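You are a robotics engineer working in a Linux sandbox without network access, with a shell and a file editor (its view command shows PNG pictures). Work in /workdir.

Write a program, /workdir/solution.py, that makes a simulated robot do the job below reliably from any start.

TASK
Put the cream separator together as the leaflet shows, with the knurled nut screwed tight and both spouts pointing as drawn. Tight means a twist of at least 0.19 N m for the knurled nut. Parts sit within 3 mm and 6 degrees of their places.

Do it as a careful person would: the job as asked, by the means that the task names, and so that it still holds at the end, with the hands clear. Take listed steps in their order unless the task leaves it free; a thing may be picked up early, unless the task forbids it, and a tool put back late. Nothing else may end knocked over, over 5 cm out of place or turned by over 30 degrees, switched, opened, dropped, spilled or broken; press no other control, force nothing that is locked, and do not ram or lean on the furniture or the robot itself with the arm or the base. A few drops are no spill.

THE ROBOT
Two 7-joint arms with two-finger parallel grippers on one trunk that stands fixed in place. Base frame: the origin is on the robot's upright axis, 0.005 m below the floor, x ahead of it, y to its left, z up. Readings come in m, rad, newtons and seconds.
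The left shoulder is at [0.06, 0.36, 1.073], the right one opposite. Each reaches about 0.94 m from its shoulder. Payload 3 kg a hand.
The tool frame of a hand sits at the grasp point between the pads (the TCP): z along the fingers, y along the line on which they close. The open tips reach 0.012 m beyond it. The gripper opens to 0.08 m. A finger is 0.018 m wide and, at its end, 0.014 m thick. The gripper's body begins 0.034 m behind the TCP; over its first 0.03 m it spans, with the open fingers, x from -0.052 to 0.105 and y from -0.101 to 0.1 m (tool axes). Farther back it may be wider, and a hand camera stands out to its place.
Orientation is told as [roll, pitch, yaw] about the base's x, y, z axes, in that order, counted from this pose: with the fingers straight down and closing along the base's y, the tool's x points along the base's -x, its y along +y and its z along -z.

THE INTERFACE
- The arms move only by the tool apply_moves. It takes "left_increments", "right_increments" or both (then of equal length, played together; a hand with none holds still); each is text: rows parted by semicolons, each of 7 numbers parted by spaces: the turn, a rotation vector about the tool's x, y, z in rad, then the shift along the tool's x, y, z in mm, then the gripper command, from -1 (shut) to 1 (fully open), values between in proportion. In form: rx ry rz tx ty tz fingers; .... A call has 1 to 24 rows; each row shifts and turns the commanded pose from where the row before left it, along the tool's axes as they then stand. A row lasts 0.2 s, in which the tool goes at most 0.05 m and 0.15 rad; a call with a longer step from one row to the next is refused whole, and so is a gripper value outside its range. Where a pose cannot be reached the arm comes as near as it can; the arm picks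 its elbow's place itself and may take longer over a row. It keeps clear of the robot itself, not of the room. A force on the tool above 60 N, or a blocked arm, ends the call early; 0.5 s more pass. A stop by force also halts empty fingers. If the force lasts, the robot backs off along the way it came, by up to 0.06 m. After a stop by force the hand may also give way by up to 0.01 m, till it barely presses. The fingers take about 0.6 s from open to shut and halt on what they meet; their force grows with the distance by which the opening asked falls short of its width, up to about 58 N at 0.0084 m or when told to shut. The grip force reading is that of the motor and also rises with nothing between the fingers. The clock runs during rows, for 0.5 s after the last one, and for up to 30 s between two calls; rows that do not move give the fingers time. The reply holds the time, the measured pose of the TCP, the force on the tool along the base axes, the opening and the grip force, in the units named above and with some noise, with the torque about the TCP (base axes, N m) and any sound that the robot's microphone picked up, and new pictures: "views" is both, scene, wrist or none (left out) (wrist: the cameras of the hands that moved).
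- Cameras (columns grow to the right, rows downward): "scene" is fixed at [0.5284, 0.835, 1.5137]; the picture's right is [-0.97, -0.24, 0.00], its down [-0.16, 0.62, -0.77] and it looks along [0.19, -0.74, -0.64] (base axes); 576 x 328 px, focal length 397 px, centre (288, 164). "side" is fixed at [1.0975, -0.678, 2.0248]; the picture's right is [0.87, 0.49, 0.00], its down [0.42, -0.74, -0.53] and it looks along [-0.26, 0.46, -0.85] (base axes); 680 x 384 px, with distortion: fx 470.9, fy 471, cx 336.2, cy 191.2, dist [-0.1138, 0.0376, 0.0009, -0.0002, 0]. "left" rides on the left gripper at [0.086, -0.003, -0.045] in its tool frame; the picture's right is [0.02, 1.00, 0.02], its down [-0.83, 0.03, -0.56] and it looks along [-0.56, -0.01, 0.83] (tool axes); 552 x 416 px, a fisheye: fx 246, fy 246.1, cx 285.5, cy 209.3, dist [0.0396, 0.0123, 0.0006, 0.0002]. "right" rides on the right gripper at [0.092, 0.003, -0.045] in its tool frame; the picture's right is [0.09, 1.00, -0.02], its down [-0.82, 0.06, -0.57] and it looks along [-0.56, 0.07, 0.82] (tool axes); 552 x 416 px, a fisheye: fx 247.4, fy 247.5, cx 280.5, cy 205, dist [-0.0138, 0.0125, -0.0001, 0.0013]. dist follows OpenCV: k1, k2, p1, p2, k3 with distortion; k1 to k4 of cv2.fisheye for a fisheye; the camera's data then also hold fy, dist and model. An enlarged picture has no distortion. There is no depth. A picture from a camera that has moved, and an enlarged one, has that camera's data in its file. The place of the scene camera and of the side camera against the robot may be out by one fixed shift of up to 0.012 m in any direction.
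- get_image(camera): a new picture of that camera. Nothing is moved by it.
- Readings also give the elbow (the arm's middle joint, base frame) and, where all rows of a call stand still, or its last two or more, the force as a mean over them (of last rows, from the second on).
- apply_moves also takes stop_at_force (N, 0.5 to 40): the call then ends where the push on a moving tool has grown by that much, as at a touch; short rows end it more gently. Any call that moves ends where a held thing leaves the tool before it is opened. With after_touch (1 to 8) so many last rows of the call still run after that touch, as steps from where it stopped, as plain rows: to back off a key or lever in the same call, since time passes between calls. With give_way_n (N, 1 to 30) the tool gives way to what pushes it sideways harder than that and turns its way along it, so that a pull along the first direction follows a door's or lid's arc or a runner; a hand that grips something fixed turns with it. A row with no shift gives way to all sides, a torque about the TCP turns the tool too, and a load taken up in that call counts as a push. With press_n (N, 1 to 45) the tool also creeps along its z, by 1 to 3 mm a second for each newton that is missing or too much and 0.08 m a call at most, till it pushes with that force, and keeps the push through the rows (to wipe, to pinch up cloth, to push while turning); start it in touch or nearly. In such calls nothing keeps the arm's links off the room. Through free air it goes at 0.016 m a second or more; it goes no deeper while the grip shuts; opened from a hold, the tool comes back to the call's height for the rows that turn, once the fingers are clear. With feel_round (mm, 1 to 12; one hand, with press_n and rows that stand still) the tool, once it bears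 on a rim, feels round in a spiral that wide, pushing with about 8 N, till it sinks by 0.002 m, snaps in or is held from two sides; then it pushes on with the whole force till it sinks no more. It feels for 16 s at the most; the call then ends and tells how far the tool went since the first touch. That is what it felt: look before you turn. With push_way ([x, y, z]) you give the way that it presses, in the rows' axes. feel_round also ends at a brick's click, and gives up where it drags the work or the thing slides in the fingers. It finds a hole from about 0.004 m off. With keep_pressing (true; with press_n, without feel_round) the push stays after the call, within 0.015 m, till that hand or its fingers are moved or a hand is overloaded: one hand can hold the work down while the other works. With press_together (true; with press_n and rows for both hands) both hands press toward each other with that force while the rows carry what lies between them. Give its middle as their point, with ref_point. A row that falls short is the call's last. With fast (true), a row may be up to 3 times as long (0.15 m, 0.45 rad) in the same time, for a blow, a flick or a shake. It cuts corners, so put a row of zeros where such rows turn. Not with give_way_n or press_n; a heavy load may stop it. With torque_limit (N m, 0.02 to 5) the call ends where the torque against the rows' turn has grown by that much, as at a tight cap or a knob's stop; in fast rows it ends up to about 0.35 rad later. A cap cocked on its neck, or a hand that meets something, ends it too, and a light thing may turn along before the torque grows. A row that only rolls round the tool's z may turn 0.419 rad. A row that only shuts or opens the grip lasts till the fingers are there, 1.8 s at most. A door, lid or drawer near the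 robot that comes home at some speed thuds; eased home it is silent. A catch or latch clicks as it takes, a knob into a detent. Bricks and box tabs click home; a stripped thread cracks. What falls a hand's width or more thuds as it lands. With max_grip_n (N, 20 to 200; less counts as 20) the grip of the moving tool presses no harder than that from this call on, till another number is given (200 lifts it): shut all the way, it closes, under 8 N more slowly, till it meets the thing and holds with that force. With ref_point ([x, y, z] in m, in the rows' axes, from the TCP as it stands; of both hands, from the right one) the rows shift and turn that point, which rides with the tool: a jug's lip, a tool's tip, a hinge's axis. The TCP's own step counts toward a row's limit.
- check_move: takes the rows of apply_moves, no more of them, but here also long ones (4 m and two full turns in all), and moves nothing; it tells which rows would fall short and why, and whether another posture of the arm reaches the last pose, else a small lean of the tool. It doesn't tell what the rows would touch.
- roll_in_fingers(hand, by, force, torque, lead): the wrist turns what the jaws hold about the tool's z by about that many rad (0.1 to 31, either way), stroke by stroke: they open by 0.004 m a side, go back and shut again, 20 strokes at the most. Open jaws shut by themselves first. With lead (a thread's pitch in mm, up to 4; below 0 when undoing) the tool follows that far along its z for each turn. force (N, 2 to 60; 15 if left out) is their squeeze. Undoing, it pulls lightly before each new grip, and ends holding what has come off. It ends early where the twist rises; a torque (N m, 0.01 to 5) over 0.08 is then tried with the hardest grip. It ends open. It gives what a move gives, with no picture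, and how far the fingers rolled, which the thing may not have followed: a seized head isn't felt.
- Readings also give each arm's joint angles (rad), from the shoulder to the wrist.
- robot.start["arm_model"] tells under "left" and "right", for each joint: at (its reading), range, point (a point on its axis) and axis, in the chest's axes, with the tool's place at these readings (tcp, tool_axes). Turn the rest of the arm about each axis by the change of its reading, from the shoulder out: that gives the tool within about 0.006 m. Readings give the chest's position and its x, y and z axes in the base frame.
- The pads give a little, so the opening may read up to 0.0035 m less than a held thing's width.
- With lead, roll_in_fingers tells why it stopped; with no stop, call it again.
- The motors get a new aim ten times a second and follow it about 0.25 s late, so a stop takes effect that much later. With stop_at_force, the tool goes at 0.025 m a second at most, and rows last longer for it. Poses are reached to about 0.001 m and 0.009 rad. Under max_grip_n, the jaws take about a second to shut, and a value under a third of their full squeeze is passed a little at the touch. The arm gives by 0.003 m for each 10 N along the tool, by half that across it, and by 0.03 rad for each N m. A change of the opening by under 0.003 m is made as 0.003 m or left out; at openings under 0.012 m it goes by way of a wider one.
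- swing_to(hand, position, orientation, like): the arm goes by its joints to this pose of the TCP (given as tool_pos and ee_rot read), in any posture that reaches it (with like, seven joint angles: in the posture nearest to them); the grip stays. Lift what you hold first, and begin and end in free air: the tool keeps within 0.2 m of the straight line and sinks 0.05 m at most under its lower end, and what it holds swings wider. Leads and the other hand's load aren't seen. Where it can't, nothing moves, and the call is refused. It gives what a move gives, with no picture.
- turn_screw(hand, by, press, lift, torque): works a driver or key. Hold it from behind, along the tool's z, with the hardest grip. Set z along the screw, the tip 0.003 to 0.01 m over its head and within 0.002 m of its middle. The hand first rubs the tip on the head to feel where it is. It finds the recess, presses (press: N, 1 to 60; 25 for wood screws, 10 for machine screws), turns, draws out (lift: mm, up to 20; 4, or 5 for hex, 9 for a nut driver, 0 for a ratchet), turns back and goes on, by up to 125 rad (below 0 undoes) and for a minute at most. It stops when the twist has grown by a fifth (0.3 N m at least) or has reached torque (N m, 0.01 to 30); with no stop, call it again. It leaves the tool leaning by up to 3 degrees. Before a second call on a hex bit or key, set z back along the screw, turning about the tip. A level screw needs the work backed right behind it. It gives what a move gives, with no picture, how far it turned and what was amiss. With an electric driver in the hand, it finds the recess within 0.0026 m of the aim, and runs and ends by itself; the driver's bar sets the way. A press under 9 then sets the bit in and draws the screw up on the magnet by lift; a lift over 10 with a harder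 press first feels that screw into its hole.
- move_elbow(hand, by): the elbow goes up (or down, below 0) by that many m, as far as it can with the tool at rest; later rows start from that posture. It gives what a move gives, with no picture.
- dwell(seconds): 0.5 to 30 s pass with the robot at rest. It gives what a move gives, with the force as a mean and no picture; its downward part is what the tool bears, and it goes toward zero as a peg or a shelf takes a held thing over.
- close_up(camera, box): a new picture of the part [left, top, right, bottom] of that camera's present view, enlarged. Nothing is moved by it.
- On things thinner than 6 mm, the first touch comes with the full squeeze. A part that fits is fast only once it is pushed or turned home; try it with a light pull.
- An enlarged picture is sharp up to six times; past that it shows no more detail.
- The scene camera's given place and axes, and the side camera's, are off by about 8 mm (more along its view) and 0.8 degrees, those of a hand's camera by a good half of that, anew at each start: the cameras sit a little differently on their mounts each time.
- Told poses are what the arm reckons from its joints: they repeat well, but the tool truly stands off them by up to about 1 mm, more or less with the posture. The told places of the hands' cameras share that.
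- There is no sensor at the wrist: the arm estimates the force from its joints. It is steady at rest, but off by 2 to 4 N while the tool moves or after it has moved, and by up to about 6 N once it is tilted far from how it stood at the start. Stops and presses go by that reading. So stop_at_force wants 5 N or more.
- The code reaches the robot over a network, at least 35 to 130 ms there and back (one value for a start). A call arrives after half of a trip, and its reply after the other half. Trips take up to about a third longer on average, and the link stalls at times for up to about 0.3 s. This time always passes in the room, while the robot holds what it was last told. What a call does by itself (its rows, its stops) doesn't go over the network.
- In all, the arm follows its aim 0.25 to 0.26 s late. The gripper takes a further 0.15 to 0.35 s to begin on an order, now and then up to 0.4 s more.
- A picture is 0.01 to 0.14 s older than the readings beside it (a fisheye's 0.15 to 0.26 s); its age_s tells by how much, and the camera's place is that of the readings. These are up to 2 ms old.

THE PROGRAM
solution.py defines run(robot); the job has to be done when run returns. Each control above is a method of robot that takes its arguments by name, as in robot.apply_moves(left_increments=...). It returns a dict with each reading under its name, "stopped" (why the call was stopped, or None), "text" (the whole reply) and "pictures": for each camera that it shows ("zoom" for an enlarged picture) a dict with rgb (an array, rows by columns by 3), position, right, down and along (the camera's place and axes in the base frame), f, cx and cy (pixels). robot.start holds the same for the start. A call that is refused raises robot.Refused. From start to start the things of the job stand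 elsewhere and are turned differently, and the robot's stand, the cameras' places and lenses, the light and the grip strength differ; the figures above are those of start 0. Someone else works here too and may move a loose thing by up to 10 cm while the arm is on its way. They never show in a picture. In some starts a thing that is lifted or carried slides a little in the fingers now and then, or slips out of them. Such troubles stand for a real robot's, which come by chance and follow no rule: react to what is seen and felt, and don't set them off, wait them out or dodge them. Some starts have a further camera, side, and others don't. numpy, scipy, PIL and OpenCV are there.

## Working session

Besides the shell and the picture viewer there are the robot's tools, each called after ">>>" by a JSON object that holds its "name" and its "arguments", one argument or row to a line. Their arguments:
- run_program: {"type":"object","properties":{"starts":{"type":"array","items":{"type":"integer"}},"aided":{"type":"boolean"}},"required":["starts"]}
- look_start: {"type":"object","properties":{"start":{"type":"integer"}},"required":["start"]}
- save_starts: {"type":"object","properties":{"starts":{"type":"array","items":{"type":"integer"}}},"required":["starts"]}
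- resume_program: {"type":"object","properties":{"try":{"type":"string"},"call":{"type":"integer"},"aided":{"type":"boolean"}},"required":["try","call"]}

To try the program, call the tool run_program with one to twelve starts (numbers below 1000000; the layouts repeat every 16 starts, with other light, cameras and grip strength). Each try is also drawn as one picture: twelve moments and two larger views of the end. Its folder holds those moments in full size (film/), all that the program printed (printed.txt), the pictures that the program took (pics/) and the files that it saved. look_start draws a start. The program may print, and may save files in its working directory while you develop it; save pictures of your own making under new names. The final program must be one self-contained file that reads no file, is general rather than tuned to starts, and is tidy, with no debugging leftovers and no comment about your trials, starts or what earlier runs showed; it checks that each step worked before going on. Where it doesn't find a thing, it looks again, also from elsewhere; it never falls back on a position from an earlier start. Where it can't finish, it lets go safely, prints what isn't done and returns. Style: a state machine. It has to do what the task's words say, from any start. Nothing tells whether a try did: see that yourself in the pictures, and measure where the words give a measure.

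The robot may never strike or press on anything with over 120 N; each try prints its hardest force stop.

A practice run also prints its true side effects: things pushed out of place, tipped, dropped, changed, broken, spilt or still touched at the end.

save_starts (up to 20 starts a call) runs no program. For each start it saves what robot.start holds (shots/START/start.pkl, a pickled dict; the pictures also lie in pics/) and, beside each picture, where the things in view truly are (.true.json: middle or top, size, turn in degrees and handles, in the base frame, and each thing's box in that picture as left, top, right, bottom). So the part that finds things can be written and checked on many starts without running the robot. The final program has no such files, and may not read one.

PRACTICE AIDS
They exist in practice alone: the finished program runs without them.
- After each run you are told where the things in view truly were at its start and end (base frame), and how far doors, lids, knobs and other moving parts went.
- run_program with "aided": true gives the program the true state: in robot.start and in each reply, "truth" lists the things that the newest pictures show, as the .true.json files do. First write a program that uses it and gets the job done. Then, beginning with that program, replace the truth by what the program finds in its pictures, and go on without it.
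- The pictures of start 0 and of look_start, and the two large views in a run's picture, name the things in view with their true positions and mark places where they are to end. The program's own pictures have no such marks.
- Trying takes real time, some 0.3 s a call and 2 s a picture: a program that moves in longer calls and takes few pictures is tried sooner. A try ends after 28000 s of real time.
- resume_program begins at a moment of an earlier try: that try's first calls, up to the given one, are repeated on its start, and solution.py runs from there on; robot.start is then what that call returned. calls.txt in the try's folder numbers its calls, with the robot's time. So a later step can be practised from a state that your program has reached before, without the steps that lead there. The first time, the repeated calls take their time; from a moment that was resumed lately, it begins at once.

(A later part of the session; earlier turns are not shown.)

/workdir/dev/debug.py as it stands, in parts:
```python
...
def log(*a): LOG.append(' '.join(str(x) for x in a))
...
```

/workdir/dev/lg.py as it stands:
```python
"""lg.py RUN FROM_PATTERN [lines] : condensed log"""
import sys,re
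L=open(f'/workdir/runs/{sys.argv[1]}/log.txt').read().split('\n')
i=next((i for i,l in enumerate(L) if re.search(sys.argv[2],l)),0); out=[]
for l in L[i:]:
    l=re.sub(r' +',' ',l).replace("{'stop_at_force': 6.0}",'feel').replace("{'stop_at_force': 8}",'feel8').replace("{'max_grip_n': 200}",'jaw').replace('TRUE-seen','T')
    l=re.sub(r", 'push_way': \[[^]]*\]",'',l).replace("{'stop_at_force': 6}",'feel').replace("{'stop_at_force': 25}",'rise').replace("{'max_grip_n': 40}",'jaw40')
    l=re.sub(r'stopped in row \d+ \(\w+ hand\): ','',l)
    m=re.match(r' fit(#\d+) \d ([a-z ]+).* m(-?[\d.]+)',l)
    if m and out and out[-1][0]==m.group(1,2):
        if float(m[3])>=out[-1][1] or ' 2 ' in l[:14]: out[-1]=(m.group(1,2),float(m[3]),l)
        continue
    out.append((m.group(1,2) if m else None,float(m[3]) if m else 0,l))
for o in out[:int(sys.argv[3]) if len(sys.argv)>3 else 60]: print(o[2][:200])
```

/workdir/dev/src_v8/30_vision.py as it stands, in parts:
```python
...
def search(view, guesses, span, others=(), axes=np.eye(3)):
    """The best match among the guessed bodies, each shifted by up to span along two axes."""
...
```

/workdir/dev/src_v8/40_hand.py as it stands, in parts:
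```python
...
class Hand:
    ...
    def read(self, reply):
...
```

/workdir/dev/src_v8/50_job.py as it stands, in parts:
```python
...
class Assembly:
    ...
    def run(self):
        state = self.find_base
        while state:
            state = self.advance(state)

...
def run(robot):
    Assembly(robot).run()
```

>>> {"name": "run_program", "arguments": {
  "starts": [49,50,51,52,53,54,55,56],
  "aided": true
}}

```text
start 49: the program ran to its end; ended at 1003 s after 480 calls; force stops 0; side effects: none; picture: runs/056_start49/film.png
truly, at the start (base frame, m): bowl bottom middle [0.602, 0.013, 0.787], turned -122.0 degrees; rubber ring middle [0.695, -0.195, 0.77]; cone disc middle [0.608, -0.133, 0.777], turned 74.0 degrees; cone disc middle [0.622, -0.211, 0.777], turned -114.0 degrees; cone disc middle [0.636, -0.288, 0.777], turned -59.0 degrees; cone disc middle [0.65, -0.366, 0.777], turned 59.0 degrees; top disc middle [0.682, -0.12, 0.783], turned -108.0 degrees; bowl hood middle [0.892, -0.082, 0.775], turned -118.0 degrees; milk spout middle [0.838, 0.407, 0.776], turned -124.0 degrees; cream spout middle [0.884, -0.233, 0.767], turned 90.0 degrees; float chamber middle [0.851, 0.121, 0.772], turned -118.0 degrees; float middle [0.613, 0.094, 0.764], turned -50.0 degrees; milk tank middle [0.653, 0.322, 0.789], turned -128.0 degrees; tap plug middle [0.724, -0.352, 0.802], turned 161.0 degrees; knurled nut middle [0.691, -0.289, 0.765], turned 69.0 degrees; drying board middle [0.666, -0.243, 0.768], turned -80.0 degrees
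truly, at the end (base frame, m): rubber ring middle [0.744, 0.018, 0.834]; cone disc middle [0.745, 0.018, 0.843], turned 69.0 degrees; cone disc middle [0.745, 0.018, 0.848], turned -111.0 degrees; cone disc middle [0.745, 0.018, 0.852], turned -51.0 degrees; cone disc middle [0.745, 0.018, 0.857], turned 69.0 degrees; top disc middle [0.745, 0.018, 0.868], turned -111.0 degrees; milk spout middle [0.729, 0.05, 0.845], turned 118.0 degrees; cream spout middle [0.728, -0.012, 0.885], turned -121.0 degrees; float chamber middle [0.753, 0.026, 0.924], turned -138.0 degrees; float middle [0.613, 0.094, 0.764], turned -50.0 degrees; milk tank middle [0.653, 0.322, 0.789], turned -128.0 degrees; tap plug middle [0.724, -0.352, 0.802], turned 161.0 degrees; knurled nut middle [0.745, 0.018, 0.896], turned -127.0 degrees
lower: the left arm was stopped on its way
approach: the float chamber is no longer where it was
approach: the float chamber is no longer where it was
approach: the float chamber is no longer where it was
approach: the float chamber is no longer where it was
approach: the float chamber is no longer where it was
approach: the float chamber is no longer where it was
Not done: the float chamber isn't in its place.
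Not done: the float isn't in its place.
Not done: the milk tank isn't in its place.
Not done: the tap plug isn't in its place.
done 11, real 1313 s

start 50: the program ran to its end; ended at 1127 s after 575 calls; force stops 0; side effects: none; picture: runs/056_start50/film.png
truly, at the start (base frame, m): bowl bottom middle [0.832, -0.001, 0.786], turned -68.0 degrees; rubber ring middle [0.701, -0.127, 0.768]; cone disc middle [0.603, -0.076, 0.775], turned -106.0 degrees; cone disc middle [0.628, -0.152, 0.775], turned -73.0 degrees; cone disc middle [0.652, -0.229, 0.775], turned 9.0 degrees; cone disc middle [0.677, -0.305, 0.775], turned 77.0 degrees; top disc middle [0.677, -0.052, 0.782], turned 56.0 degrees; bowl hood middle [0.575, 0.141, 0.773], turned -101.0 degrees; milk spout middle [0.726, 0.514, 0.774], turned -84.0 degrees; cream spout middle [0.896, -0.234, 0.765], turned 132.0 degrees; float chamber middle [0.799, 0.225, 0.771], turned -120.0 degrees; float middle [0.663, 0.212, 0.762], turned -92.0 degrees; milk tank middle [0.573, 0.399, 0.788], turned -77.0 degrees; tap plug middle [0.746, -0.259, 0.801], turned 52.0 degrees; knurled nut middle [0.719, -0.214, 0.763], turned -35.0 degrees; drying board middle [0.677, -0.179, 0.766], turned -72.0 degrees
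truly, at the end (base frame, m): bowl bottom middle [0.712, 0.1, 0.863], turned -89.0 degrees; rubber ring middle [0.714, 0.1, 0.833]; cone disc middle [0.713, 0.1, 0.843], turned -99.0 degrees; cone disc middle [0.713, 0.1, 0.848], turned -69.0 degrees; cone disc middle [0.713, 0.1, 0.852], turned 21.0 degrees; cone disc middle [0.713, 0.1, 0.857], turned 111.0 degrees; top disc middle [0.712, 0.1, 0.869], turned 44.0 degrees; bowl hood middle [0.712, 0.099, 0.862], turned -117.0 degrees; milk spout middle [0.688, 0.127, 0.845], turned 130.0 degrees; cream spout middle [0.699, 0.065, 0.885], turned -111.0 degrees; float chamber middle [0.711, 0.099, 0.923], turned -125.0 degrees; float middle [0.71, 0.099, 0.928], turned -83.0 degrees; milk tank middle [0.711, 0.101, 0.983], turned -82.0 degrees; tap plug middle [0.711, 0.101, 0.989], turned 99.0 degrees; knurled nut middle [0.712, 0.1, 0.897], turned 123.0 degrees
done 15, real 1649 s

start 51: the program ran to its end; ended at 1158 s after 538 calls; force stops 0; side effects: none; picture: runs/056_start51/film.png
truly, at the start (base frame, m): bowl bottom middle [0.808, -0.12, 0.783], turned -103.0 degrees; rubber ring middle [0.656, -0.249, 0.768]; cone disc middle [0.596, -0.171, 0.773], turned 55.0 degrees; cone disc middle [0.587, -0.242, 0.773], turned -154.0 degrees; cone disc middle [0.577, -0.313, 0.773], turned -177.0 degrees; cone disc middle [0.567, -0.384, 0.773], turned 41.0 degrees; top disc middle [0.664, -0.18, 0.78], turned -149.0 degrees; bowl hood middle [0.677, 0.063, 0.771], turned -52.0 degrees; milk spout middle [0.624, 0.255, 0.772], turned -74.0 degrees; cream spout middle [0.818, -0.274, 0.765], turned 73.0 degrees; float chamber middle [0.804, 0.166, 0.77], turned -70.0 degrees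; float middle [0.583, 0.092, 0.762], turned -98.0 degrees; milk tank middle [0.82, 0.363, 0.785], turned -99.0 degrees; tap plug middle [0.649, -0.378, 0.796], turned -48.0 degrees; knurled nut middle [0.666, -0.307, 0.763], turned -131.0 degrees; drying board middle [0.616, -0.282, 0.765], turned -98.0 degrees
truly, at the end (base frame, m): bowl bottom middle [0.725, -0.048, 0.852], turned -101.0 degrees; rubber ring middle [0.725, -0.047, 0.826]; cone disc middle [0.725, -0.048, 0.834], turned 64.0 degrees; cone disc middle [0.725, -0.048, 0.838], turned -146.0 degrees; cone disc middle [0.725, -0.048, 0.842], turned -176.0 degrees; cone disc middle [0.725, -0.048, 0.846], turned 64.0 degrees; top disc middle [0.725, -0.048, 0.857], turned -146.0 degrees; bowl hood middle [0.725, -0.048, 0.852], turned -59.0 degrees; milk spout middle [0.71, -0.019, 0.835], turned 118.0 degrees; cream spout middle [0.708, -0.075, 0.872], turned -121.0 degrees; float chamber middle [0.724, -0.047, 0.905], turned -86.0 degrees; float middle [0.725, -0.047, 0.91], turned -101.0 degrees; milk tank middle [0.724, -0.048, 0.958], turned -71.0 degrees; tap plug middle [0.724, -0.048, 0.964], turned -93.0 degrees; knurled nut middle [0.725, -0.048, 0.882], turned 12.0 degrees
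approach: the tap plug is no longer where it was
done 15, real 1574 s

start 52: the program ran to its end; ended at 1030 s after 522 calls; force stops 0; side effects: none; picture: runs/056_start52/film.png
truly, at the start (base frame, m): bowl bottom middle [0.802, -0.149, 0.766], turned -74.0 degrees; rubber ring middle [0.659, -0.235, 0.751]; cone disc middle [0.592, -0.162, 0.756], turned -86.0 degrees; cone disc middle [0.59, -0.233, 0.756], turned 134.0 degrees; cone disc middle [0.589, -0.305, 0.756], turned 61.0 degrees; cone disc middle [0.587, -0.376, 0.756], turned 67.0 degrees; top disc middle [0.661, -0.164, 0.763], turned -118.0 degrees; bowl hood middle [0.596, -0.041, 0.754], turned -68.0 degrees; milk spout middle [0.864, -0.318, 0.755], turned -55.0 degrees; cream spout middle [0.645, 0.304, 0.748], turned 57.0 degrees; float chamber middle [0.786, 0.108, 0.753], turned -65.0 degrees; float middle [0.67, 0.102, 0.745], turned -91.0 degrees; milk tank middle [0.783, 0.289, 0.768], turned -94.0 degrees; tap plug middle [0.659, -0.359, 0.779], turned 159.0 degrees; knurled nut middle [0.647, -0.301, 0.746], turned -72.0 degrees; drying board middle [0.624, -0.27, 0.748], turned -91.0 degrees
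truly, at the end (base frame, m): bowl bottom middle [0.724, -0.035, 0.834], turned -99.0 degrees; rubber ring middle [0.724, -0.035, 0.809]; cone disc middle [0.724, -0.035, 0.817], turned -83.0 degrees; cone disc middle [0.724, -0.035, 0.821], turned 127.0 degrees; cone disc middle [0.724, -0.035, 0.825], turned 67.0 degrees; cone disc middle [0.724, -0.035, 0.829], turned 67.0 degrees; top disc middle [0.724, -0.035, 0.84], turned -113.0 degrees; bowl hood middle [0.725, -0.035, 0.834], turned -71.0 degrees; milk spout middle [0.711, -0.006, 0.818], turned 114.0 degrees; cream spout middle [0.706, -0.064, 0.854], turned -124.0 degrees; float chamber middle [0.724, -0.037, 0.888], turned -80.0 degrees; float middle [0.724, -0.037, 0.893], turned -112.0 degrees; milk tank middle [0.723, -0.037, 0.941], turned -118.0 degrees; tap plug middle [0.724, -0.037, 0.947], turned -94.0 degrees; knurled nut middle [0.724, -0.035, 0.864], turned 177.0 degrees
approach: the cream spout is no longer where it was
done 15, real 2126 s

start 53: the program ran to its end; ended at 887 s after 471 calls; force stops 0; side effects: none; picture: runs/056_start53/film.png
truly, at the start (base frame, m): bowl bottom middle [0.751, -0.285, 0.783], turned -137.0 degrees; rubber ring middle [0.551, -0.433, 0.768]; cone disc middle [0.496, -0.358, 0.774], turned -102.0 degrees; cone disc middle [0.489, -0.427, 0.774], turned -109.0 degrees; cone disc middle [0.482, -0.496, 0.774], turned -102.0 degrees; cone disc middle [0.475, -0.565, 0.774], turned 77.0 degrees; top disc middle [0.562, -0.364, 0.78], turned -168.0 degrees; bowl hood middle [0.592, -0.056, 0.772], turned -100.0 degrees; milk spout middle [0.66, 0.17, 0.773], turned -125.0 degrees; cream spout middle [0.781, -0.479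, 0.766], turned 54.0 degrees; float chamber middle [0.844, 0.001, 0.77], turned -124.0 degrees; float middle [0.695, -0.008, 0.763], turned -90.0 degrees; milk tank middle [0.843, 0.18, 0.785], turned -91.0 degrees; tap plug middle [0.568, -0.562, 0.796], turned 147.0 degrees; knurled nut middle [0.54, -0.514, 0.764], turned -92.0 degrees; drying board middle [0.519, -0.465, 0.766], turned -96.0 degrees
truly, at the end (base frame, m): bowl bottom middle [0.68, -0.191, 0.85], turned -171.0 degrees; rubber ring middle [0.681, -0.192, 0.825]; cone disc middle [0.68, -0.191, 0.833], turned -99.0 degrees; cone disc middle [0.68, -0.191, 0.837], turned -99.0 degrees; cone disc middle [0.68, -0.191, 0.841], turned -69.0 degrees; cone disc middle [0.68, -0.191, 0.845], turned 111.0 degrees; top disc middle [0.68, -0.191, 0.855], turned -159.0 degrees; bowl hood middle [0.679, -0.191, 0.85], turned -128.0 degrees; milk spout middle [0.672, -0.162, 0.834], turned 105.0 degrees; cream spout middle [0.658, -0.214, 0.869], turned -135.0 degrees; float chamber middle [0.68, -0.192, 0.901], turned -139.0 degrees; float middle [0.68, -0.192, 0.906], turned -108.0 degrees; milk tank middle [0.679, -0.191, 0.953], turned -120.0 degrees; tap plug middle [0.679, -0.191, 0.959], turned -105.0 degrees; knurled nut middle [0.68, -0.191, 0.879], turned -75.0 degrees; drying board middle [0.519, -0.465, 0.766], turned -96.0 degrees
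approach: the float is no longer where it was
done 15, real 1356 s

start 54: the program ran to its end; ended at 858 s after 453 calls; force stops 1, the hardest at 60 N; side effects: none; picture: runs/056_start54/film.png
truly, at the start (base frame, m): bowl bottom middle [0.847, -0.061, 0.783], turned -55.0 degrees; rubber ring middle [0.696, -0.184, 0.768]; cone disc middle [0.616, -0.129, 0.774], turned 1.0 degrees; cone disc middle [0.63, -0.197, 0.774], turned 7.0 degrees; cone disc middle [0.644, -0.265, 0.774], turned -62.0 degrees; cone disc middle [0.658, -0.333, 0.774], turned -27.0 degrees; top disc middle [0.682, -0.116, 0.78], turned -93.0 degrees; bowl hood middle [0.608, -0.019, 0.772], turned -109.0 degrees; milk spout middle [0.617, 0.287, 0.773], turned -104.0 degrees; cream spout middle [0.918, -0.231, 0.765], turned 73.0 degrees; float chamber middle [0.795, 0.184, 0.77], turned -70.0 degrees; float middle [0.6, 0.068, 0.763], turned -88.0 degrees; milk tank middle [0.778, 0.333, 0.785], turned -99.0 degrees; tap plug middle [0.723, -0.32, 0.796], turned -174.0 degrees; knurled nut middle [0.716, -0.255, 0.764], turned -43.0 degrees; drying board middle [0.67, -0.225, 0.766], turned -78.0 degrees
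truly, at the end (base frame, m): bowl bottom middle [0.745, -0.003, 0.85], turned -97.0 degrees; rubber ring middle [0.745, -0.003, 0.825]; cone disc middle [0.745, -0.003, 0.832], turned -15.0 degrees; cone disc middle [0.745, -0.003, 0.837], turned 7.0 degrees; cone disc middle [0.746, -0.003, 0.841], turned -53.0 degrees; cone disc middle [0.746, -0.003, 0.845], turned -23.0 degrees; top disc middle [0.746, -0.003, 0.855], turned -113.0 degrees; bowl hood middle [0.745, -0.003, 0.85], turned -122.0 degrees; milk spout middle [0.729, 0.023, 0.834], turned 122.0 degrees; cream spout middle [0.731, -0.031, 0.869], turned -117.0 degrees; float chamber middle [0.745, -0.004, 0.901], turned -78.0 degrees; float middle [0.746, -0.004, 0.906], turned -87.0 degrees; milk tank middle [0.744, -0.004, 0.953], turned -129.0 degrees; tap plug middle [0.745, -0.004, 0.959], turned -89.0 degrees; knurled nut middle [0.745, -0.003, 0.879], turned 24.0 degrees
done 15, real 1350 s

start 55: the program ran to its end; ended at 816 s after 444 calls; force stops 0; side effects: none; picture: runs/056_start55/film.png
truly, at the start (base frame, m): bowl bottom middle [0.856, -0.279, 0.773], turned -91.0 degrees; rubber ring middle [0.641, -0.309, 0.757]; cone disc middle [0.606, -0.215, 0.763], turned 157.0 degrees; cone disc middle [0.576, -0.283, 0.763], turned -141.0 degrees; cone disc middle [0.546, -0.35, 0.763], turned -33.0 degrees; cone disc middle [0.515, -0.417, 0.763], turned -132.0 degrees; top disc middle [0.671, -0.244, 0.77], turned -66.0 degrees; bowl hood middle [0.606, -0.052, 0.762], turned -117.0 degrees; milk spout middle [0.783, -0.438, 0.762], turned 112.0 degrees; cream spout middle [0.873, 0.262, 0.755], turned 84.0 degrees; float chamber middle [0.865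, 0.061, 0.76], turned -121.0 degrees; float middle [0.669, -0.008, 0.752], turned -122.0 degrees; milk tank middle [0.699, 0.189, 0.775], turned -105.0 degrees; tap plug middle [0.57, -0.43, 0.787], turned -61.0 degrees; knurled nut middle [0.62, -0.386, 0.753], turned 113.0 degrees; drying board middle [0.593, -0.331, 0.755], turned -114.0 degrees
truly, at the end (base frame, m): bowl bottom middle [0.734, -0.12, 0.844], turned -50.0 degrees; rubber ring middle [0.734, -0.12, 0.818]; cone disc middle [0.735, -0.12, 0.826], turned 160.0 degrees; cone disc middle [0.735, -0.12, 0.83], turned -110.0 degrees; cone disc middle [0.735, -0.12, 0.835], turned -20.0 degrees; cone disc middle [0.735, -0.12, 0.839], turned -140.0 degrees; top disc middle [0.67, -0.243, 0.77], turned -66.0 degrees; bowl hood middle [0.606, -0.052, 0.762], turned -117.0 degrees; milk spout middle [0.783, -0.438, 0.762], turned 112.0 degrees; cream spout middle [0.873, 0.262, 0.755], turned 84.0 degrees; float chamber middle [0.865, 0.061, 0.76], turned -121.0 degrees; float middle [0.669, -0.008, 0.752], turned -122.0 degrees; milk tank middle [0.699, 0.189, 0.775], turned -105.0 degrees; tap plug middle [0.57, -0.428, 0.787], turned -60.0 degrees; knurled nut middle [0.62, -0.385, 0.753], turned 113.0 degrees
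approach: the cone disc is no longer where it was
take: the hand met something on its way to the cone disc
take: the hand met something on its way to the cone disc
take: the hand met something on its way to the cone disc
take: the hand met something on its way to the cone disc
Not done: the cone disc isn't in its place.
Not done: the cone disc isn't in its place.
Not done: the top disc isn't in its place.
Not done: the bowl hood isn't in its place.
Not done: the knurled nut isn't in its place.
Not done: the milk spout isn't in its place.
Not done: the cream spout isn't in its place.
Not done: the float chamber isn't in its place.
Not done: the float isn't in its place.
Not done: the milk tank isn't in its place.
Not done: the tap plug isn't in its place.
done 4, real 909 s

start 56: the program ran to its end; ended at 658 s after 279 calls; force stops 0; side effects: none; picture: runs/056_start56/film.png
truly, at the start (base frame, m): bowl bottom middle [0.854, -0.154, 0.78], turned -122.0 degrees; rubber ring middle [0.672, -0.262, 0.762]; cone disc middle [0.594, -0.181, 0.769], turned 142.0 degrees; cone disc middle [0.594, -0.262, 0.769], turned 125.0 degrees; cone disc middle [0.594, -0.343, 0.769], turned 20.0 degrees; cone disc middle [0.594, -0.424, 0.769], turned -177.0 degrees; top disc middle [0.672, -0.181, 0.776], turned -101.0 degrees; bowl hood middle [0.598, 0.092, 0.767], turned -71.0 degrees; milk spout middle [0.621, 0.315, 0.768], turned -88.0 degrees; cream spout middle [0.89, -0.295, 0.759], turned 79.0 degrees; float chamber middle [0.87, 0.158, 0.764], turned -102.0 degrees; float middle [0.719, 0.136, 0.756], turned -98.0 degrees; milk tank middle [0.847, 0.415, 0.782], turned -69.0 degrees; tap plug middle [0.675, -0.397, 0.795], turned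 34.0 degrees; knurled nut middle [0.649, -0.326, 0.757], turned 171.0 degrees; drying board middle [0.633, -0.302, 0.76], turned -90.0 degrees
truly, at the end (base frame, m): bowl bottom middle [0.939, -0.115, 0.78], turned -122.0 degrees; rubber ring middle [0.672, -0.262, 0.762]; cone disc middle [0.594, -0.181, 0.769], turned 142.0 degrees; cone disc middle [0.594, -0.262, 0.769], turned 125.0 degrees; cone disc middle [0.594, -0.343, 0.769], turned 20.0 degrees; cone disc middle [0.594, -0.424, 0.769], turned -177.0 degrees; top disc middle [0.672, -0.181, 0.776], turned -101.0 degrees; bowl hood middle [0.598, 0.092, 0.767], turned -71.0 degrees; milk spout middle [0.621, 0.315, 0.768], turned -88.0 degrees; cream spout middle [0.89, -0.295, 0.759], turned 79.0 degrees; float chamber middle [0.87, 0.158, 0.764], turned -102.0 degrees; float middle [0.719, 0.136, 0.756], turned -98.0 degrees; milk tank middle [0.847, 0.415, 0.782], turned -69.0 degrees; tap plug middle [0.675, -0.397, 0.795], turned 34.0 degrees; knurled nut middle [0.649, -0.326, 0.757], turned 171.0 degrees
approach: the bowl bottom is no longer where it was
choose: the bowl bottom can't be reached
choose: the bowl bottom can't be reached
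choose: the bowl bottom can't be reached
choose: the bowl bottom can't be reached
choose: the bowl bottom can't be reached
choose: the bowl bottom can't be reached
choose: the bowl bottom can't be reached
choose: the bowl bottom can't be reached
choose: the bowl bottom can't be reached
choose: the bowl bottom can't be reached
choose: the bowl bottom can't be reached
choose: the bowl bottom can't be reached
Not done: the bowl bottom isn't in its place.
Not done: the rubber ring isn't in its place.
Not done: the cone disc isn't in its place.
Not done: the cone disc isn't in its place.
Not done: the cone disc isn't in its place.
Not done: the cone disc isn't in its place.
Not done: the top disc isn't in its place.
Not done: the bowl hood isn't in its place.
Not done: the knurled nut isn't in its place.
Not done: the milk spout isn't in its place.
Not done: the cream spout isn't in its place.
Not done: the float chamber isn't in its place.
Not done: the float isn't in its place.
Not done: the milk tank isn't in its place.
Not done: the tap plug isn't in its place.
done 0, real 696 s
```

```bash
cd /workdir/dev; python3 lg.py 056_start49 'choose float chamber' 75
```

```text
@322 t635 r934 choose float chamber right
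 grip float chamber left yaw -110 lean 0.00 reach 0.027 room 0.013
@322 t635 r935 approach float chamber right
 fit#326 1 float chamber [851.1 121.4 748.8] h0.0 t0.0 m0.84 T [-0.1 -0.4 -1. ] yaw -118.0 tilt 0 z [0.748, 0.797]
 fit#328 2 float chamber [851.1 121.3 748.5] h0.0 t0.0 m0.75 T [-0.1 -0.3 -0.7] yaw -118.0 tilt 0 z [0.748, 0.797]
@328 t651 r947 take float chamber left
 #331 feel8 [799.9 139.8 804.3] F [0.3, 0.6, 2.0] Tz 0.08 o 0.0207 0.1 
 #332 jaw [799.9 139.9 804.3] F [0.1, 0.6, 1.9] Tz 0.1 o 0.0028 31.0 
 #333 rise [800.3 140.1 833.8] F [2.1, 1.9, -0.8] Tz 0.01 o 0.0028 30.6 
@333 t658 r952 carry float chamber left
@334 t661 r956 line_up float chamber left
 fit#335 1 float chamber [744.1 17.2 930.7] h-19.0 t0.2 m0.80 T [-0. -0.2 0.2] yaw -137.0 tilt 0 z [0.93, 0.979]
 fit#335 1 cream spout [746.7 18.4 866.1] h-121.9 t0.0 m0.73 T [-0.4 0.1 0. ] yaw -121.0 tilt 0 z [0.866, 0.904]
 in hand: shift [-2.1 -0.4 0.5] turn [-0.1 0.3 2.1]
@335 t661 r958 lower float chamber left
 #337 {} [704.2 51.4 963.6] F [1.9, 1.5, 1.9] Tz 0.09 o 0.0 24.4 the held thing left the tool; the commanded pose is now the measured one
PRINT lower: the left arm was stopped on its way
@337 t664 r961 recover float chamber left
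 #339 rise [ 704.3 52.3 1043.7] F [1.1, 1.4, -0.1] Tz -0.07 o 0.0209 0.0 
@339 t670 r963 look_for float chamber left
 fit#341 1 float chamber [751.3 24. 899.9] h-25.1 t6.6 m0.82 T [-0. -0.1 0.1] yaw -138.0 tilt 7 z [0.892, 0.956]
 fit#343 1 float chamber [751.1 24. 899.9] h-23.0 t6.6 m0.83 T [ 0.1 -0.1 0. ] yaw -138.0 tilt 7 z [0.892, 0.956]
 fit#345 1 float chamber [751.3 23.9 899.9] h-16.5 t6.5 m0.79 T [-0. -0. 0.1] yaw -138.0 tilt 7 z [0.892, 0.956]
 float chamber [746.7 18.6 907.7] h-17.0 t0.4 m0.80 T [ 6.2 7.2 -7.9] yaw -138.0 tilt 7 z [0.892, 0.956]
@345 t680 r980 check float chamber left
 fit#347 1 float chamber [751. 23.8 899.8] h-24.9 t6.6 m0.82 T [0.2 0. 0.2] yaw -138.0 tilt 7 z [0.892, 0.956]
 fit#349 2 float chamber [751. 23.9 899.9] h-26.2 t6.6 m0.81 T [ 0.2 -0. 0.1] yaw -138.0 tilt 7 z [0.892, 0.956]
 fit#351 1 float chamber [750.9 23.8 900.1] h-17.4 t6.6 m0.82 T [ 0.3 0.1 -0.1] yaw -138.0 tilt 7 z [0.892, 0.956]
@351 t693 r994 choose float chamber left
 grip float chamber left yaw -50 lean 0.00 reach 0.048 room 0.047
@351 t693 r995 approach float chamber left
 fit#353 1 float chamber [750.8 23.4 900.1] h-25.1 t0.0 m0.33 T [ 2.2 2.6 -0.3] yaw -138.0 tilt 7 z [0.892, 0.956]
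PRINT approach: the float chamber is no longer where it was
@353 t698 r999 recover float chamber left
 #355 rise [ 710. -9.1 1078.1] F [1.9, 2.0, 0.0] Tz -0.08 o 0.0214 0.0 
@355 t702 r1001 survey float chamber left
 locate#376 1 first 0.57 tap plug [ 725.2 -352.2 758.1] h160.5 t0.1 m0.65 T [-1.2 0.3 0.8] yaw 161.0 tilt 0 z [0.759, 0.845]
 milk tank [653.7 322.2 748.3] h0.0 t0.0 m0.77 T [-0.7 -0.2 -0.3] yaw -128.0 tilt 0 z [0.748, 0.83]
 float [612.2 94. 748.3] h0.0 t0.0 m0.71 T [ 0.8 -0. -0.1] yaw -50.0 tilt 0 z [0.748, 0.78]
 tap plug [ 725.1 -352.3 758.1] h160.5 t0.0 m0.64 T [-1.1 0.3 0.8] yaw 161.0 tilt 0 z [0.759, 0.845]
@376 t752 r1053 choose float chamber right
@376 t752 r1053 look_for float chamber right
 fit#378 1 float chamber [751.4 23.4 899.5] h-25.6 t6.6 m0.80 T [-0.2 0.5 0.4] yaw -138.0 tilt 7 z [0.892, 0.956]
 fit#380 1 float chamber [751.4 23.3 899.4] h-24.5 t6.7 m0.83 T [-0.2 0.5 0.6] yaw -138.0 tilt 7 z [0.892, 0.956]
 fit#382 1 float chamber [751.1 23.3 899.6] h-13.5 t6.6 m0.83 T [0.1 0.5 0.4] yaw -138.0 tilt 7 z [0.892, 0.956]
 float chamber [751. 23.8 899.9] h-25.1 t0.0 m0.80 T [ 2. 2.2 -0.1] yaw -138.0 tilt 7 z [0.892, 0.956]
@382 t767 r1070 check float chamber right
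 fit#384 1 float chamber [751.1 23.4 899.5] h-16.8 t6.6 m0.82 T [0.1 0.5 0.4] yaw -138.0 tilt 7 z [0.892, 0.956]
 fit#386 2 float chamber [751.3 23.3 899.3] h-16.6 t6.6 m0.80 T [0. 0.5 0.7] yaw -138.0 tilt 7 z [0.892, 0.956]
 fit#388 1 float chamber [751.5 23.3 899.5] h-33.9 t6.7 m0.83 T [-0.2 0.5 0.5] yaw -138.0 tilt 7 z [0.892, 0.956]
@388 t781 r1087 choose float chamber right
 grip float chamber right yaw 85 lean 0.00 reach 0.050 room 0.047
@388 t781 r1087 approach float chamber right
 fit#390 1 float chamber [752.8 24.6 898.8] h-34.4 t0.0 m0.36 T [0.2 1.4 1. ] yaw -138.0 tilt 7 z [0.892, 0.956]
 fit#392 1 float chamber [752.6 25.2 899.1] h-34.4 t0.0 m0.24 T [0.4 0.8 0.7] yaw -138.0 tilt 7 z [0.892, 0.956]
PRINT approach: the float chamber is no longer where it was
@392 t788 r1093 recover float chamber right
 #394 rise [ 695.3 28. 1056.1] F [0.6, -1.2, -2.4] Tz -0.12 o 0.0207 0.0 
@394 t793 r1096 look_for float chamber right
 fit#396 1 float chamber [751.5 23.5 899.6] h-38.4 t6.7 m0.83 T [-0.3 0.4 0.4] yaw -138.0 tilt 7 z [0.892, 0.956]
 fit#398 1 float chamber [751.5 23.6 899.6] h-45.0 t6.5 m0.81 T [-0.2 0.3 0.4] yaw -138.0 tilt 7 z [0.892, 0.956]
 fit#400 1 float chamber [751.5 23.4 899.6] h-23.9 t6.6 m0.83 T [-0.3 0.5 0.4] yaw -138.0 tilt 7 z [0.892, 0.956]
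 float chamber [751.4 23.3 899.3] h-34.4 t0.0 m0.80 T [1.6 2.7 0.5] yaw -138.0 tilt 7 z [0.892, 0.956]
@400 t805 r1112 check float chamber right
 fit#402 1 float chamber [751.6 23.5 899.6] h-30.9 t6.6 m0.83 T [-0.3 0.4 0.3] yaw -138.0 tilt 7 z [0.892, 0.956]
 fit#404 2 float chamber [751.4 23.3 899.9] h-33.2 t6.6 m0.82 T [-0.2 0.5 0.1] yaw -138.0 tilt 7 z [0.892, 0.956]
 fit#406 3 float chamber [751.4 23.4 899.9] h-35.9 t6.6 m0.80 T [-0.2 0.5 0.1] yaw -138.0 tilt 7 z [0.892, 0.956]
@406 t818 r1127 choose float chamber right
 grip float chamber right yaw 153 lean 0.00 reach 0.050 room 0.047
@406 t818 r1128 approach float chamber right
 fit#408 1 float chamber [751.4 22.6 899.8] h-43.7 t0.0 m0.34 T [1.6 3.4 0. ] yaw -138.0 tilt 7 z [0.892, 0.956]
PRINT approach: the float chamber is no longer where it was
@408 t828 r1134 recover float chamber right
 #410 rise [ 724.5 -23.9 1078.2] F [0.2, -0.5, -1.9] Tz 0.0 o 0.0207 0.1 
@410 t832 r1137 look_for float chamber right
```

```bash
cd /workdir/dev; grep -n '^@' ../runs/056_start55/log.txt | grep -n 'cone disc' | awk '{print $1,$4}' | sed 's/^[0-9]*:[0-9]*://' | tr '\n' ';'
```

```text
@138 choose;@138 approach;@142 take;@148 carry;@149 line_up;@151 lower;@157 let_go;@159 check;@161 choose;@161 approach;@165 take;@170 carry;@171 line_up;@173 lower;@178 let_go;@180 check;@184 choose;@184 approach;@188 take;@194 carry;@195 line_up;@197 lower;@200 let_go;@202 check;@208 choose;@208 approach;@212 take;@218 carry;@219 line_up;@221 lower;@225 let_go;@227 check;@233 choose;@233 approach;@237 take;@241 carry;@242 line_up;@244 lower;@250 let_go;@252 check;@258 choose;@258 approach;@262 recover;@264 look_for;@270 check;@276 choose;@276 approach;@280 take;@285 carry;@286 line_up;@288 lower;@293 let_go;@295 check;@301 choose;@301 approach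;@305 take;@309 recover;@311 look_for;@317 check;@323 choose;@323 approach;@327 take;@330 recover;@332 survey;@402 choose;@402 look_for;@408 check;@414 choose;@414 approach;@418 take;@422 recover;@424 look_for;@430 check;@436 choose;@436 approach;@440 take;@443 finish;
```

```bash
cd /workdir/dev; python3 lg.py 056_start55 '^@171 ' 62
```

```text
@171 t309 r360 line_up cone disc right
 fit#172 1 cone disc [ 734.2 -120.7 904.9] h16.1 t0.2 m0.79 T [-0.2 0.7 1.2] yaw -125.0 tilt 0 z [0.906, 0.921]
 fit#173 1 bowl bottom [ 734.1 -120.3 806.9] h36.4 t0.0 m0.72 T [-0.1 0.3 0.7] yaw -52.0 tilt 0 z [0.808, 0.881]
 in hand: shift [ 0.4 -0. 0. ] turn [-0. 0.3 0. ]
@173 t309 r364 lower cone disc right
 #178 feel [ 734.4 -119.5 848.9] F [0.4, 0.3, 0.6] Tz 0.27 o 0.0462 35.4 
@178 t318 r373 let_go cone disc right
 #179 jaw [ 734.4 -119.5 849. ] F [0.4, 0.3, 0.6] Tz 0.27 o 0.0591 0.0 
 #180 rise [ 734.7 -120.2 898.6] F [-0.8, -0.1, -2.0] Tz 0.21 o 0.0591 0.0 
@180 t322 r377 check cone disc right
 fit#182 1 cone disc [ 733.8 -120.6 822.9] h13.3 t1.6 m0.78 T [0.1 0.8 0.2] yaw -122.0 tilt 2 z [0.822, 0.84]
 fit#184 2 cone disc [ 734.1 -120.5 822.4] h11.6 t1.6 m0.75 T [-0.2 0.7 0.7] yaw -122.0 tilt 2 z [0.822, 0.84]
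@184 t327 r383 choose cone disc right
 grip cone disc right yaw 66 lean 0.00 reach 0.304 room 0.014
@184 t327 r383 approach cone disc right
 fit#186 1 cone disc [ 544.9 -349.7 755.2] h0.0 t0.0 m0.77 T [ 0.1 0.7 -0.1] yaw -33.0 tilt 0 z [0.756, 0.771]
 fit#188 2 cone disc [ 544.7 -349.3 754.8] h0.0 t0.0 m0.62 T [0.3 0.3 0.4] yaw -33.0 tilt 0 z [0.756, 0.771]
@188 t335 r391 take cone disc right
 #192 feel8 [ 545.2 -349.8 764.2] F [0.1, -0.5, 0.0] Tz 0.2 o 0.0629 0.1 
 #193 jaw40 [ 545.1 -349.7 764.2] F [0.2, -0.6, -0.1] Tz 0.21 o 0.0456 35.0 
 #194 rise [ 545.2 -349.6 794.5] F [0.9, 0.4, -0.6] Tz 0.07 o 0.0456 35.0 
@194 t345 r399 carry cone disc right
@195 t349 r404 line_up cone disc right
 fit#196 1 cone disc [ 734. -121.1 905.2] h16.3 t0.2 m0.80 T [-0. 0.1 0.9] yaw -17.0 tilt 0 z [0.906, 0.922]
 fit#197 1 bowl bottom [ 734.1 -120.2 806.9] h36.4 t0.0 m0.71 T [-0.1 0.2 0.7] yaw -52.0 tilt 0 z [0.808, 0.881]
 in hand: shift [-0.4 -0. 0.1] turn [-0. 0.1 0. ]
@197 t349 r408 lower cone disc right
 #200 feel [ 734.8 -120.8 848.1] F [1.3, -0.9, -0.2] Tz 0.17 o 0.0456 35.2 
@200 t355 r415 let_go cone disc right
 #201 jaw [ 734.8 -120.8 848.1] F [1.3, -0.9, -0.1] Tz 0.17 o 0.0597 0.1 
 #202 rise [ 734.2 -121.1 897.7] F [1.1, 0.9, -0.6] Tz 0.29 o 0.0597 0.2 
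@202 t359 r420 check cone disc right
 fit#204 1 cone disc [ 734.6 -120.6 828.3] h16.8 t1.5 m0.82 T [ 0.3 0.7 -0.2] yaw -16.0 tilt 1 z [0.828, 0.845]
 fit#206 2 cone disc [ 734.5 -120.4 827.8] h16.7 t1.3 m0.62 T [0.3 0.5 0.3] yaw -16.0 tilt 1 z [0.828, 0.845]
 fit#208 1 cone disc [ 734.3 -120.4 828. ] h20.7 t1.4 m0.79 T [0.5 0.5 0.1] yaw -16.0 tilt 1 z [0.828, 0.845]
@208 t367 r429 choose cone disc right
 grip cone disc right yaw -174 lean 0.07 reach 0.317 room 0.011
@208 t367 r432 approach cone disc right
 fit#210 1 cone disc [ 515. -417. 755.2] h0.0 t0.0 m0.82 T [ 1. -0. -0.1] yaw -132.0 tilt 0 z [0.756, 0.771]
 fit#212 2 cone disc [ 514.5 -416.5 754.8] h0.0 t0.0 m0.53 T [ 1.5 -0.5 0.4] yaw -132.0 tilt 0 z [0.756, 0.771]
@212 t378 r441 take cone disc right
 #216 feel8 [ 513.7 -416.9 764.7] F [0.0, 0.7, 0.8] Tz 0.35 o 0.0637 0.0 
 #217 jaw40 [ 514.6 -416.4 765.1] F [-0.2, 0.3, 0.8] Tz 0.17 o 0.0451 34.7 
 #218 rise [ 513.9 -417. 794.8] F [-0.2, -0.8, -0.4] Tz 0.14 o 0.0451 35.2 
@218 t388 r449 carry cone disc right
@219 t392 r455 line_up cone disc right
 fit#220 1 cone disc [ 734.7 -120.7 906.2] h-1.1 t0.3 m0.83 T [ 0.2 0.8 -0. ] yaw -130.0 tilt 0 z [0.906, 0.922]
 fit#221 1 bowl bottom [ 734. -119.9 806.9] h36.4 t0.0 m0.65 T [-0. -0.1 0.7] yaw -52.0 tilt 0 z [0.808, 0.881]
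 in hand: shift [ 0.9 -0. -0.2] turn [ 0.1 -0.3 2.6]
@221 t392 r459 lower cone disc right
 #225 feel [ 733.1 -119.9 849.3] F [0.4, 0.1, 1.4] Tz 0.06 o 0.0451 35.0 
@225 t400 r467 let_go cone disc right
 #226 jaw [ 733.1 -119.9 849.4] F [0.4, 0.1, 1.6] Tz 0.06 o 0.0591 0.1 
 #227 rise [ 733.1 -119.6 899.4] F [-1.6, 1.3, -1.1] Tz 0.08 o 0.0591 0.0 
@227 t404 r471 check cone disc right
 fit#229 1 cone disc [ 734.4 -120. 833.1] h1.6 t0.3 m0.82 T [-0.5 1. 0. ] yaw -130.0 tilt 0 z [0.833, 0.85]
 fit#231 2 cone disc [ 734.4 -120.1 833. ] h1.7 t0.3 m0.60 T [-0.4 1. 0.2] yaw -130.0 tilt 0 z [0.833, 0.85]
 fit#233 1 cone disc [ 734.3 -120.2 833. ] h2.4 t0.4 m0.77 T [-0.3 1.2 0.1] yaw -130.0 tilt 0 z [0.833, 0.85]
@233 t415 r481 choose cone disc right
 grip cone disc right yaw 66 lean 0.67 reach 0.155 room 0.005
@233 t415 r483 approach cone disc right
 fit#235 1 cone disc [ 734.2 -120. 833.2] h2.4 t0.0 m0.60 T [-0.2 1. -0. ] yaw -130.0 tilt 0 z [0.833, 0.85]
```

```bash
cd /workdir/dev; python3 lg.py 056_start56 'choose bowl' 14; grep -E "cal |true scale" ../runs/056_start55/log.txt
```

```text
@73 t145 r186 choose bowl bottom right
 grip bowl bottom right yaw 15 lean 0.22 reach 0.020 room 0.028
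@73 t145 r187 approach bowl bottom right
 fit#75 1 bowl bottom [ 853.3 -153.8 739.4] h0.0 t0.0 m0.82 T [ 0.7 -0.2 0.6] yaw -122.0 tilt 0 z [0.74, 0.82]
 fit#77 1 bowl bottom [ 856.3 -158.7 739.1] h0.0 t0.0 m0.02 T [82.7 43.7 1. ] yaw -122.0 tilt 0 z [0.74, 0.82]
PRINT approach: the bowl bottom is no longer where it was
@77 t152 r194 recover bowl bottom right
 #79 rise [ 852.4 -155.6 932.9] F [-0.7, 2.2, 0.9] Tz -0.14 o 0.0381 0.0 
@79 t157 r198 look_for bowl bottom right
 locate#85 1 first 0.66 bowl bottom [ 938.7 -114.8 739. ] h3.4 t0.3 m0.80 T [ 0.1 -0.3 1. ] yaw -122.0 tilt 0 z [0.74, 0.82]
 bowl bottom [ 938.8 -114.8 739. ] h3.4 t0.0 m0.78 T [ 0.2 -0.2 1.1] yaw -122.0 tilt 0 z [0.74, 0.82]
@85 t167 r211 choose bowl bottom right
PRINT choose: the bowl bottom can't be reached
@85 t167 r211 recover bowl bottom right
true scale 0.983 table 0.737
    cal [-0.5 -3.9 -2.6] [5.2 8.3 3.7] [ 733.9 -120.3  735.2] s 0.9836 err 0.52 [71 64 63 60 63 57 61 66]
    cal [-0.5 -3.1 -3.3] [6.2 8.4 3.8] [ 734.  -120.3  736.1] s 0.9836 err 0.57 [71 64 63 60 63 57 61 66 74 73]
    cal [-0.7  3.1 -9.7] [-5.3  4.3  2.8] [ 734.6 -120.2  737.2] s 0.9827 err 0.57 [70 68 63 67 68 67 67 73]
    cal [-0.3  3.4 -9.9] [-5.2  3.1  2.4] [ 734.6 -120.2  737.5] s 0.9828 err 0.59 [70 68 63 67 68 67 67 73 78 74]
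```

```bash
cd /workdir/dev; cat > t23.py <<'E'
import glob,re,numpy as np
seen=set()
for f in sorted(glob.glob('/workdir/runs/0*/log.txt')):
    L=open(f).read().split('\n'); run=f.split('/')[3]
    for i,l in enumerate(L):
        if 'no longer where' in l:
            m=re.search(r'\d ([a-z ]+) \[([^]]*)\].*TRUE-seen \[([^]]*)\]',L[i-1])
            if not m: continue
            p=np.array(m[2].split(),float); d=np.array(m[3].split(),float)
            key=(run.split('_')[1],m[1])
            if np.hypot(*d[:2])<15 or key in seen: continue
            seen.add(key)
            R=lambda q:min(np.hypot(q[0]-60,q[1]-s) for s in(360,-360))
            print(run,m[1],p[:2].round(),d.round(),'len %.0f  R %.0f -> %.0f'%(np.hypot(*d[:2]),R(p),R(p+d)))
E
python3 t23.py; cat > t24.py <<'E'
import glob,re,numpy as np
for f in sorted(glob.glob('/workdir/runs/0[45]*/log.txt')):
    t=open(f).read(); L=t.split('\n'); run=f.split('/')[3]
    m=re.search(r'true scale ([\d.]+) table ([\d.]+)',t)
    if not m or int(run[:3]) not in (47,51,52,56): continue
    s=float(m[1]); st=None; Z=[];bowl=None; z=None
    for l in L:
        if l.startswith('@'):
            if st=='check' and z is not None:
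                if nm=='bowl bottom': bowl=z
                elif nm in('cone disc','top disc','bowl hood','knurled nut'): Z.append('%s%.1f'%(nm[0],(z-bowl)/s+72))
            st=l.split()[3]; z=None
        m=re.search(r'\d ([a-z ]+) \[([^]]*)\].*TRUE-seen \[([^]]*)\]',l)
        if m and st=='check': nm=m[1]; z=float(m[2].split()[2])+float(m[3].split()[2])
    print(run,s,*Z[:9])
E
python3 t24.py
```

```text
021_start0 milk spout [639. 351.] [ 14. -86.   1.] len 87  R 579 -> 600
021_start0 milk tank [502. -14.] [-146. -161. -737.] len 218  R 562 -> 349
021_start7 cream spout [ 848. -100.] [-115.  -19.  111.] len 116  R 830 -> 716
032_start1 float [ 614. -128.] [132. 145. 162.] len 196  R 601 -> 767
032_start10 float [ 649. -538.] [108. 414. 164.] len 428  R 615 -> 736
034_start18 bowl bottom [827.  -4.] [34. 46. -0.] len 57  R 846 -> 862
034_start18 tap plug [ 677. -466.] [146. 211. -48.] len 257  R 626 -> 770
034_start19 tap plug [ 669. -348.] [-20. -30.   0.] len 36  R 609 -> 589
034_start22 tap plug [ 690. -189.] [-582.  207. -608.] len 618  R 653 -> 345
034_start23 tap plug [ 644. -367.] [-74. -63.  -2.] len 97  R 584 -> 515
047_start32 milk tank [846. 407.] [48. 78. -0.] len 91  R 788 -> 843
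047_start36 milk spout [ 841. -292.] [ 46. -63.  -0.] len 78  R 784 -> 828
052_start40 milk tank [841. 421.] [ 59. -37.   0.] len 70  R 783 -> 840
054_start44 cone disc [ 609. -191.] [-42.  55.   0.] len 69  R 575 -> 554
054_start44 bowl hood [ 668. -362.] [142. 565.   9.] len 583  R 608 -> 766
056_start51 tap plug [ 668. -396.] [ 25.  36. -40.] len 44  R 609 -> 633
056_start52 cream spout [632. 268.] [  7. -32.  -1.] len 33  R 579 -> 593
056_start53 float [700. -13.] [44. 22.  0.] len 50  R 728 -> 770
056_start56 bowl bottom [ 856. -159.] [83. 44.  1.] len 94  R 821 -> 913
047_start27 1.057 c83.1 c86.8 c92.5 c96.3 t101.1 b84.0 k134.3
047_start28 0.953 c83.0 c88.4 c92.5 c96.7 t101.8 b84.9 k134.4
047_start29 1.007 c83.0 c87.0 c92.0 c95.9 t100.5 b82.9 k134.8
047_start30 1.003
047_start31 1.03
047_start32 0.997 c81.8 c86.9 c91.9 c95.9 t100.5 b83.9 k134.0
047_start33 1.05 c82.0 c86.8 c90.6 c95.3 t100.2 b83.0 k134.5
047_start34 1.073 c82.3 c86.9 c91.6 c96.2 t101.8 t101.8 b83.9 k134.6
047_start35 0.953 c82.1 c87.4 c92.6 c96.9 t100.9 b84.0 k134.5
047_start36 0.953 c83.2 c87.4 c91.6 c96.9 t99.8 b84.0 k134.5
047_start37 0.923 c82.5 c86.8 c92.3 c96.6 t100.9 b84.0 k134.4
047_start38 0.923 c81.4 c86.8 c90.1 c95.6 t98.8 b83.9 k134.4
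051_start29 1.007 c83.1 c87.0 c93.1 c97.0 t101.4 b84.0 k134.8
052_start30 1.003 c83.1 c87.0 c91.9 c98.0 c96.9 t101.5 b84.0 k134.9
052_start31 1.03 c81.7 c86.6 c90.4 c95.3 t99.4 b82.1 k134.1
052_start34 1.073 c82.3 c86.9 c91.6 c96.3 t100.9 b84.0 k134.6
052_start38 0.923 c81.4 c86.8 c90.1 c95.5 t98.9 b83.9 k134.3
052_start39 0.983 c82.7 c87.8 c92.9 c96.9 t100.6 b84.0 k134.6
052_start40 1.08 c82.5 c87.1 c92.7 c98.3 t101.9 t101.9 b85.0 k134.5
052_start41 0.983 c81.8 c87.9 c91.8 c95.9 t100.7 b84.0 k133.5
052_start42 1.063 c82.2 c87.8 c92.5 c96.3 t102.0 t100.1 b83.0 k134.0
056_start49 1.05 c81.9 c87.6 c91.4 c95.2 t99.1 b83.0 k134.4
056_start50 1.073 c82.4 c87.0 c90.7 c95.4 t101.1 b83.1 k134.7
056_start51 0.953 c82.2 c86.3 c90.6 c94.8 t99.7 b84.0 k134.4
056_start52 0.953 c83.1 c87.3 c92.6 c97.8 t102.8 t101.8 b84.0 k134.4
056_start53 0.923 c82.5 c86.8 c91.3 c95.6 t100.9 b83.9 k134.3
056_start54 0.923 c81.5 c87.0 c91.3 c95.6 t100.0 b84.0 k134.5
056_start55 0.983 c82.7 c87.8 c92.9 c98.0 c98.0 c97.9 c95.9 c95.9 c96.0
056_start56 1.08
```

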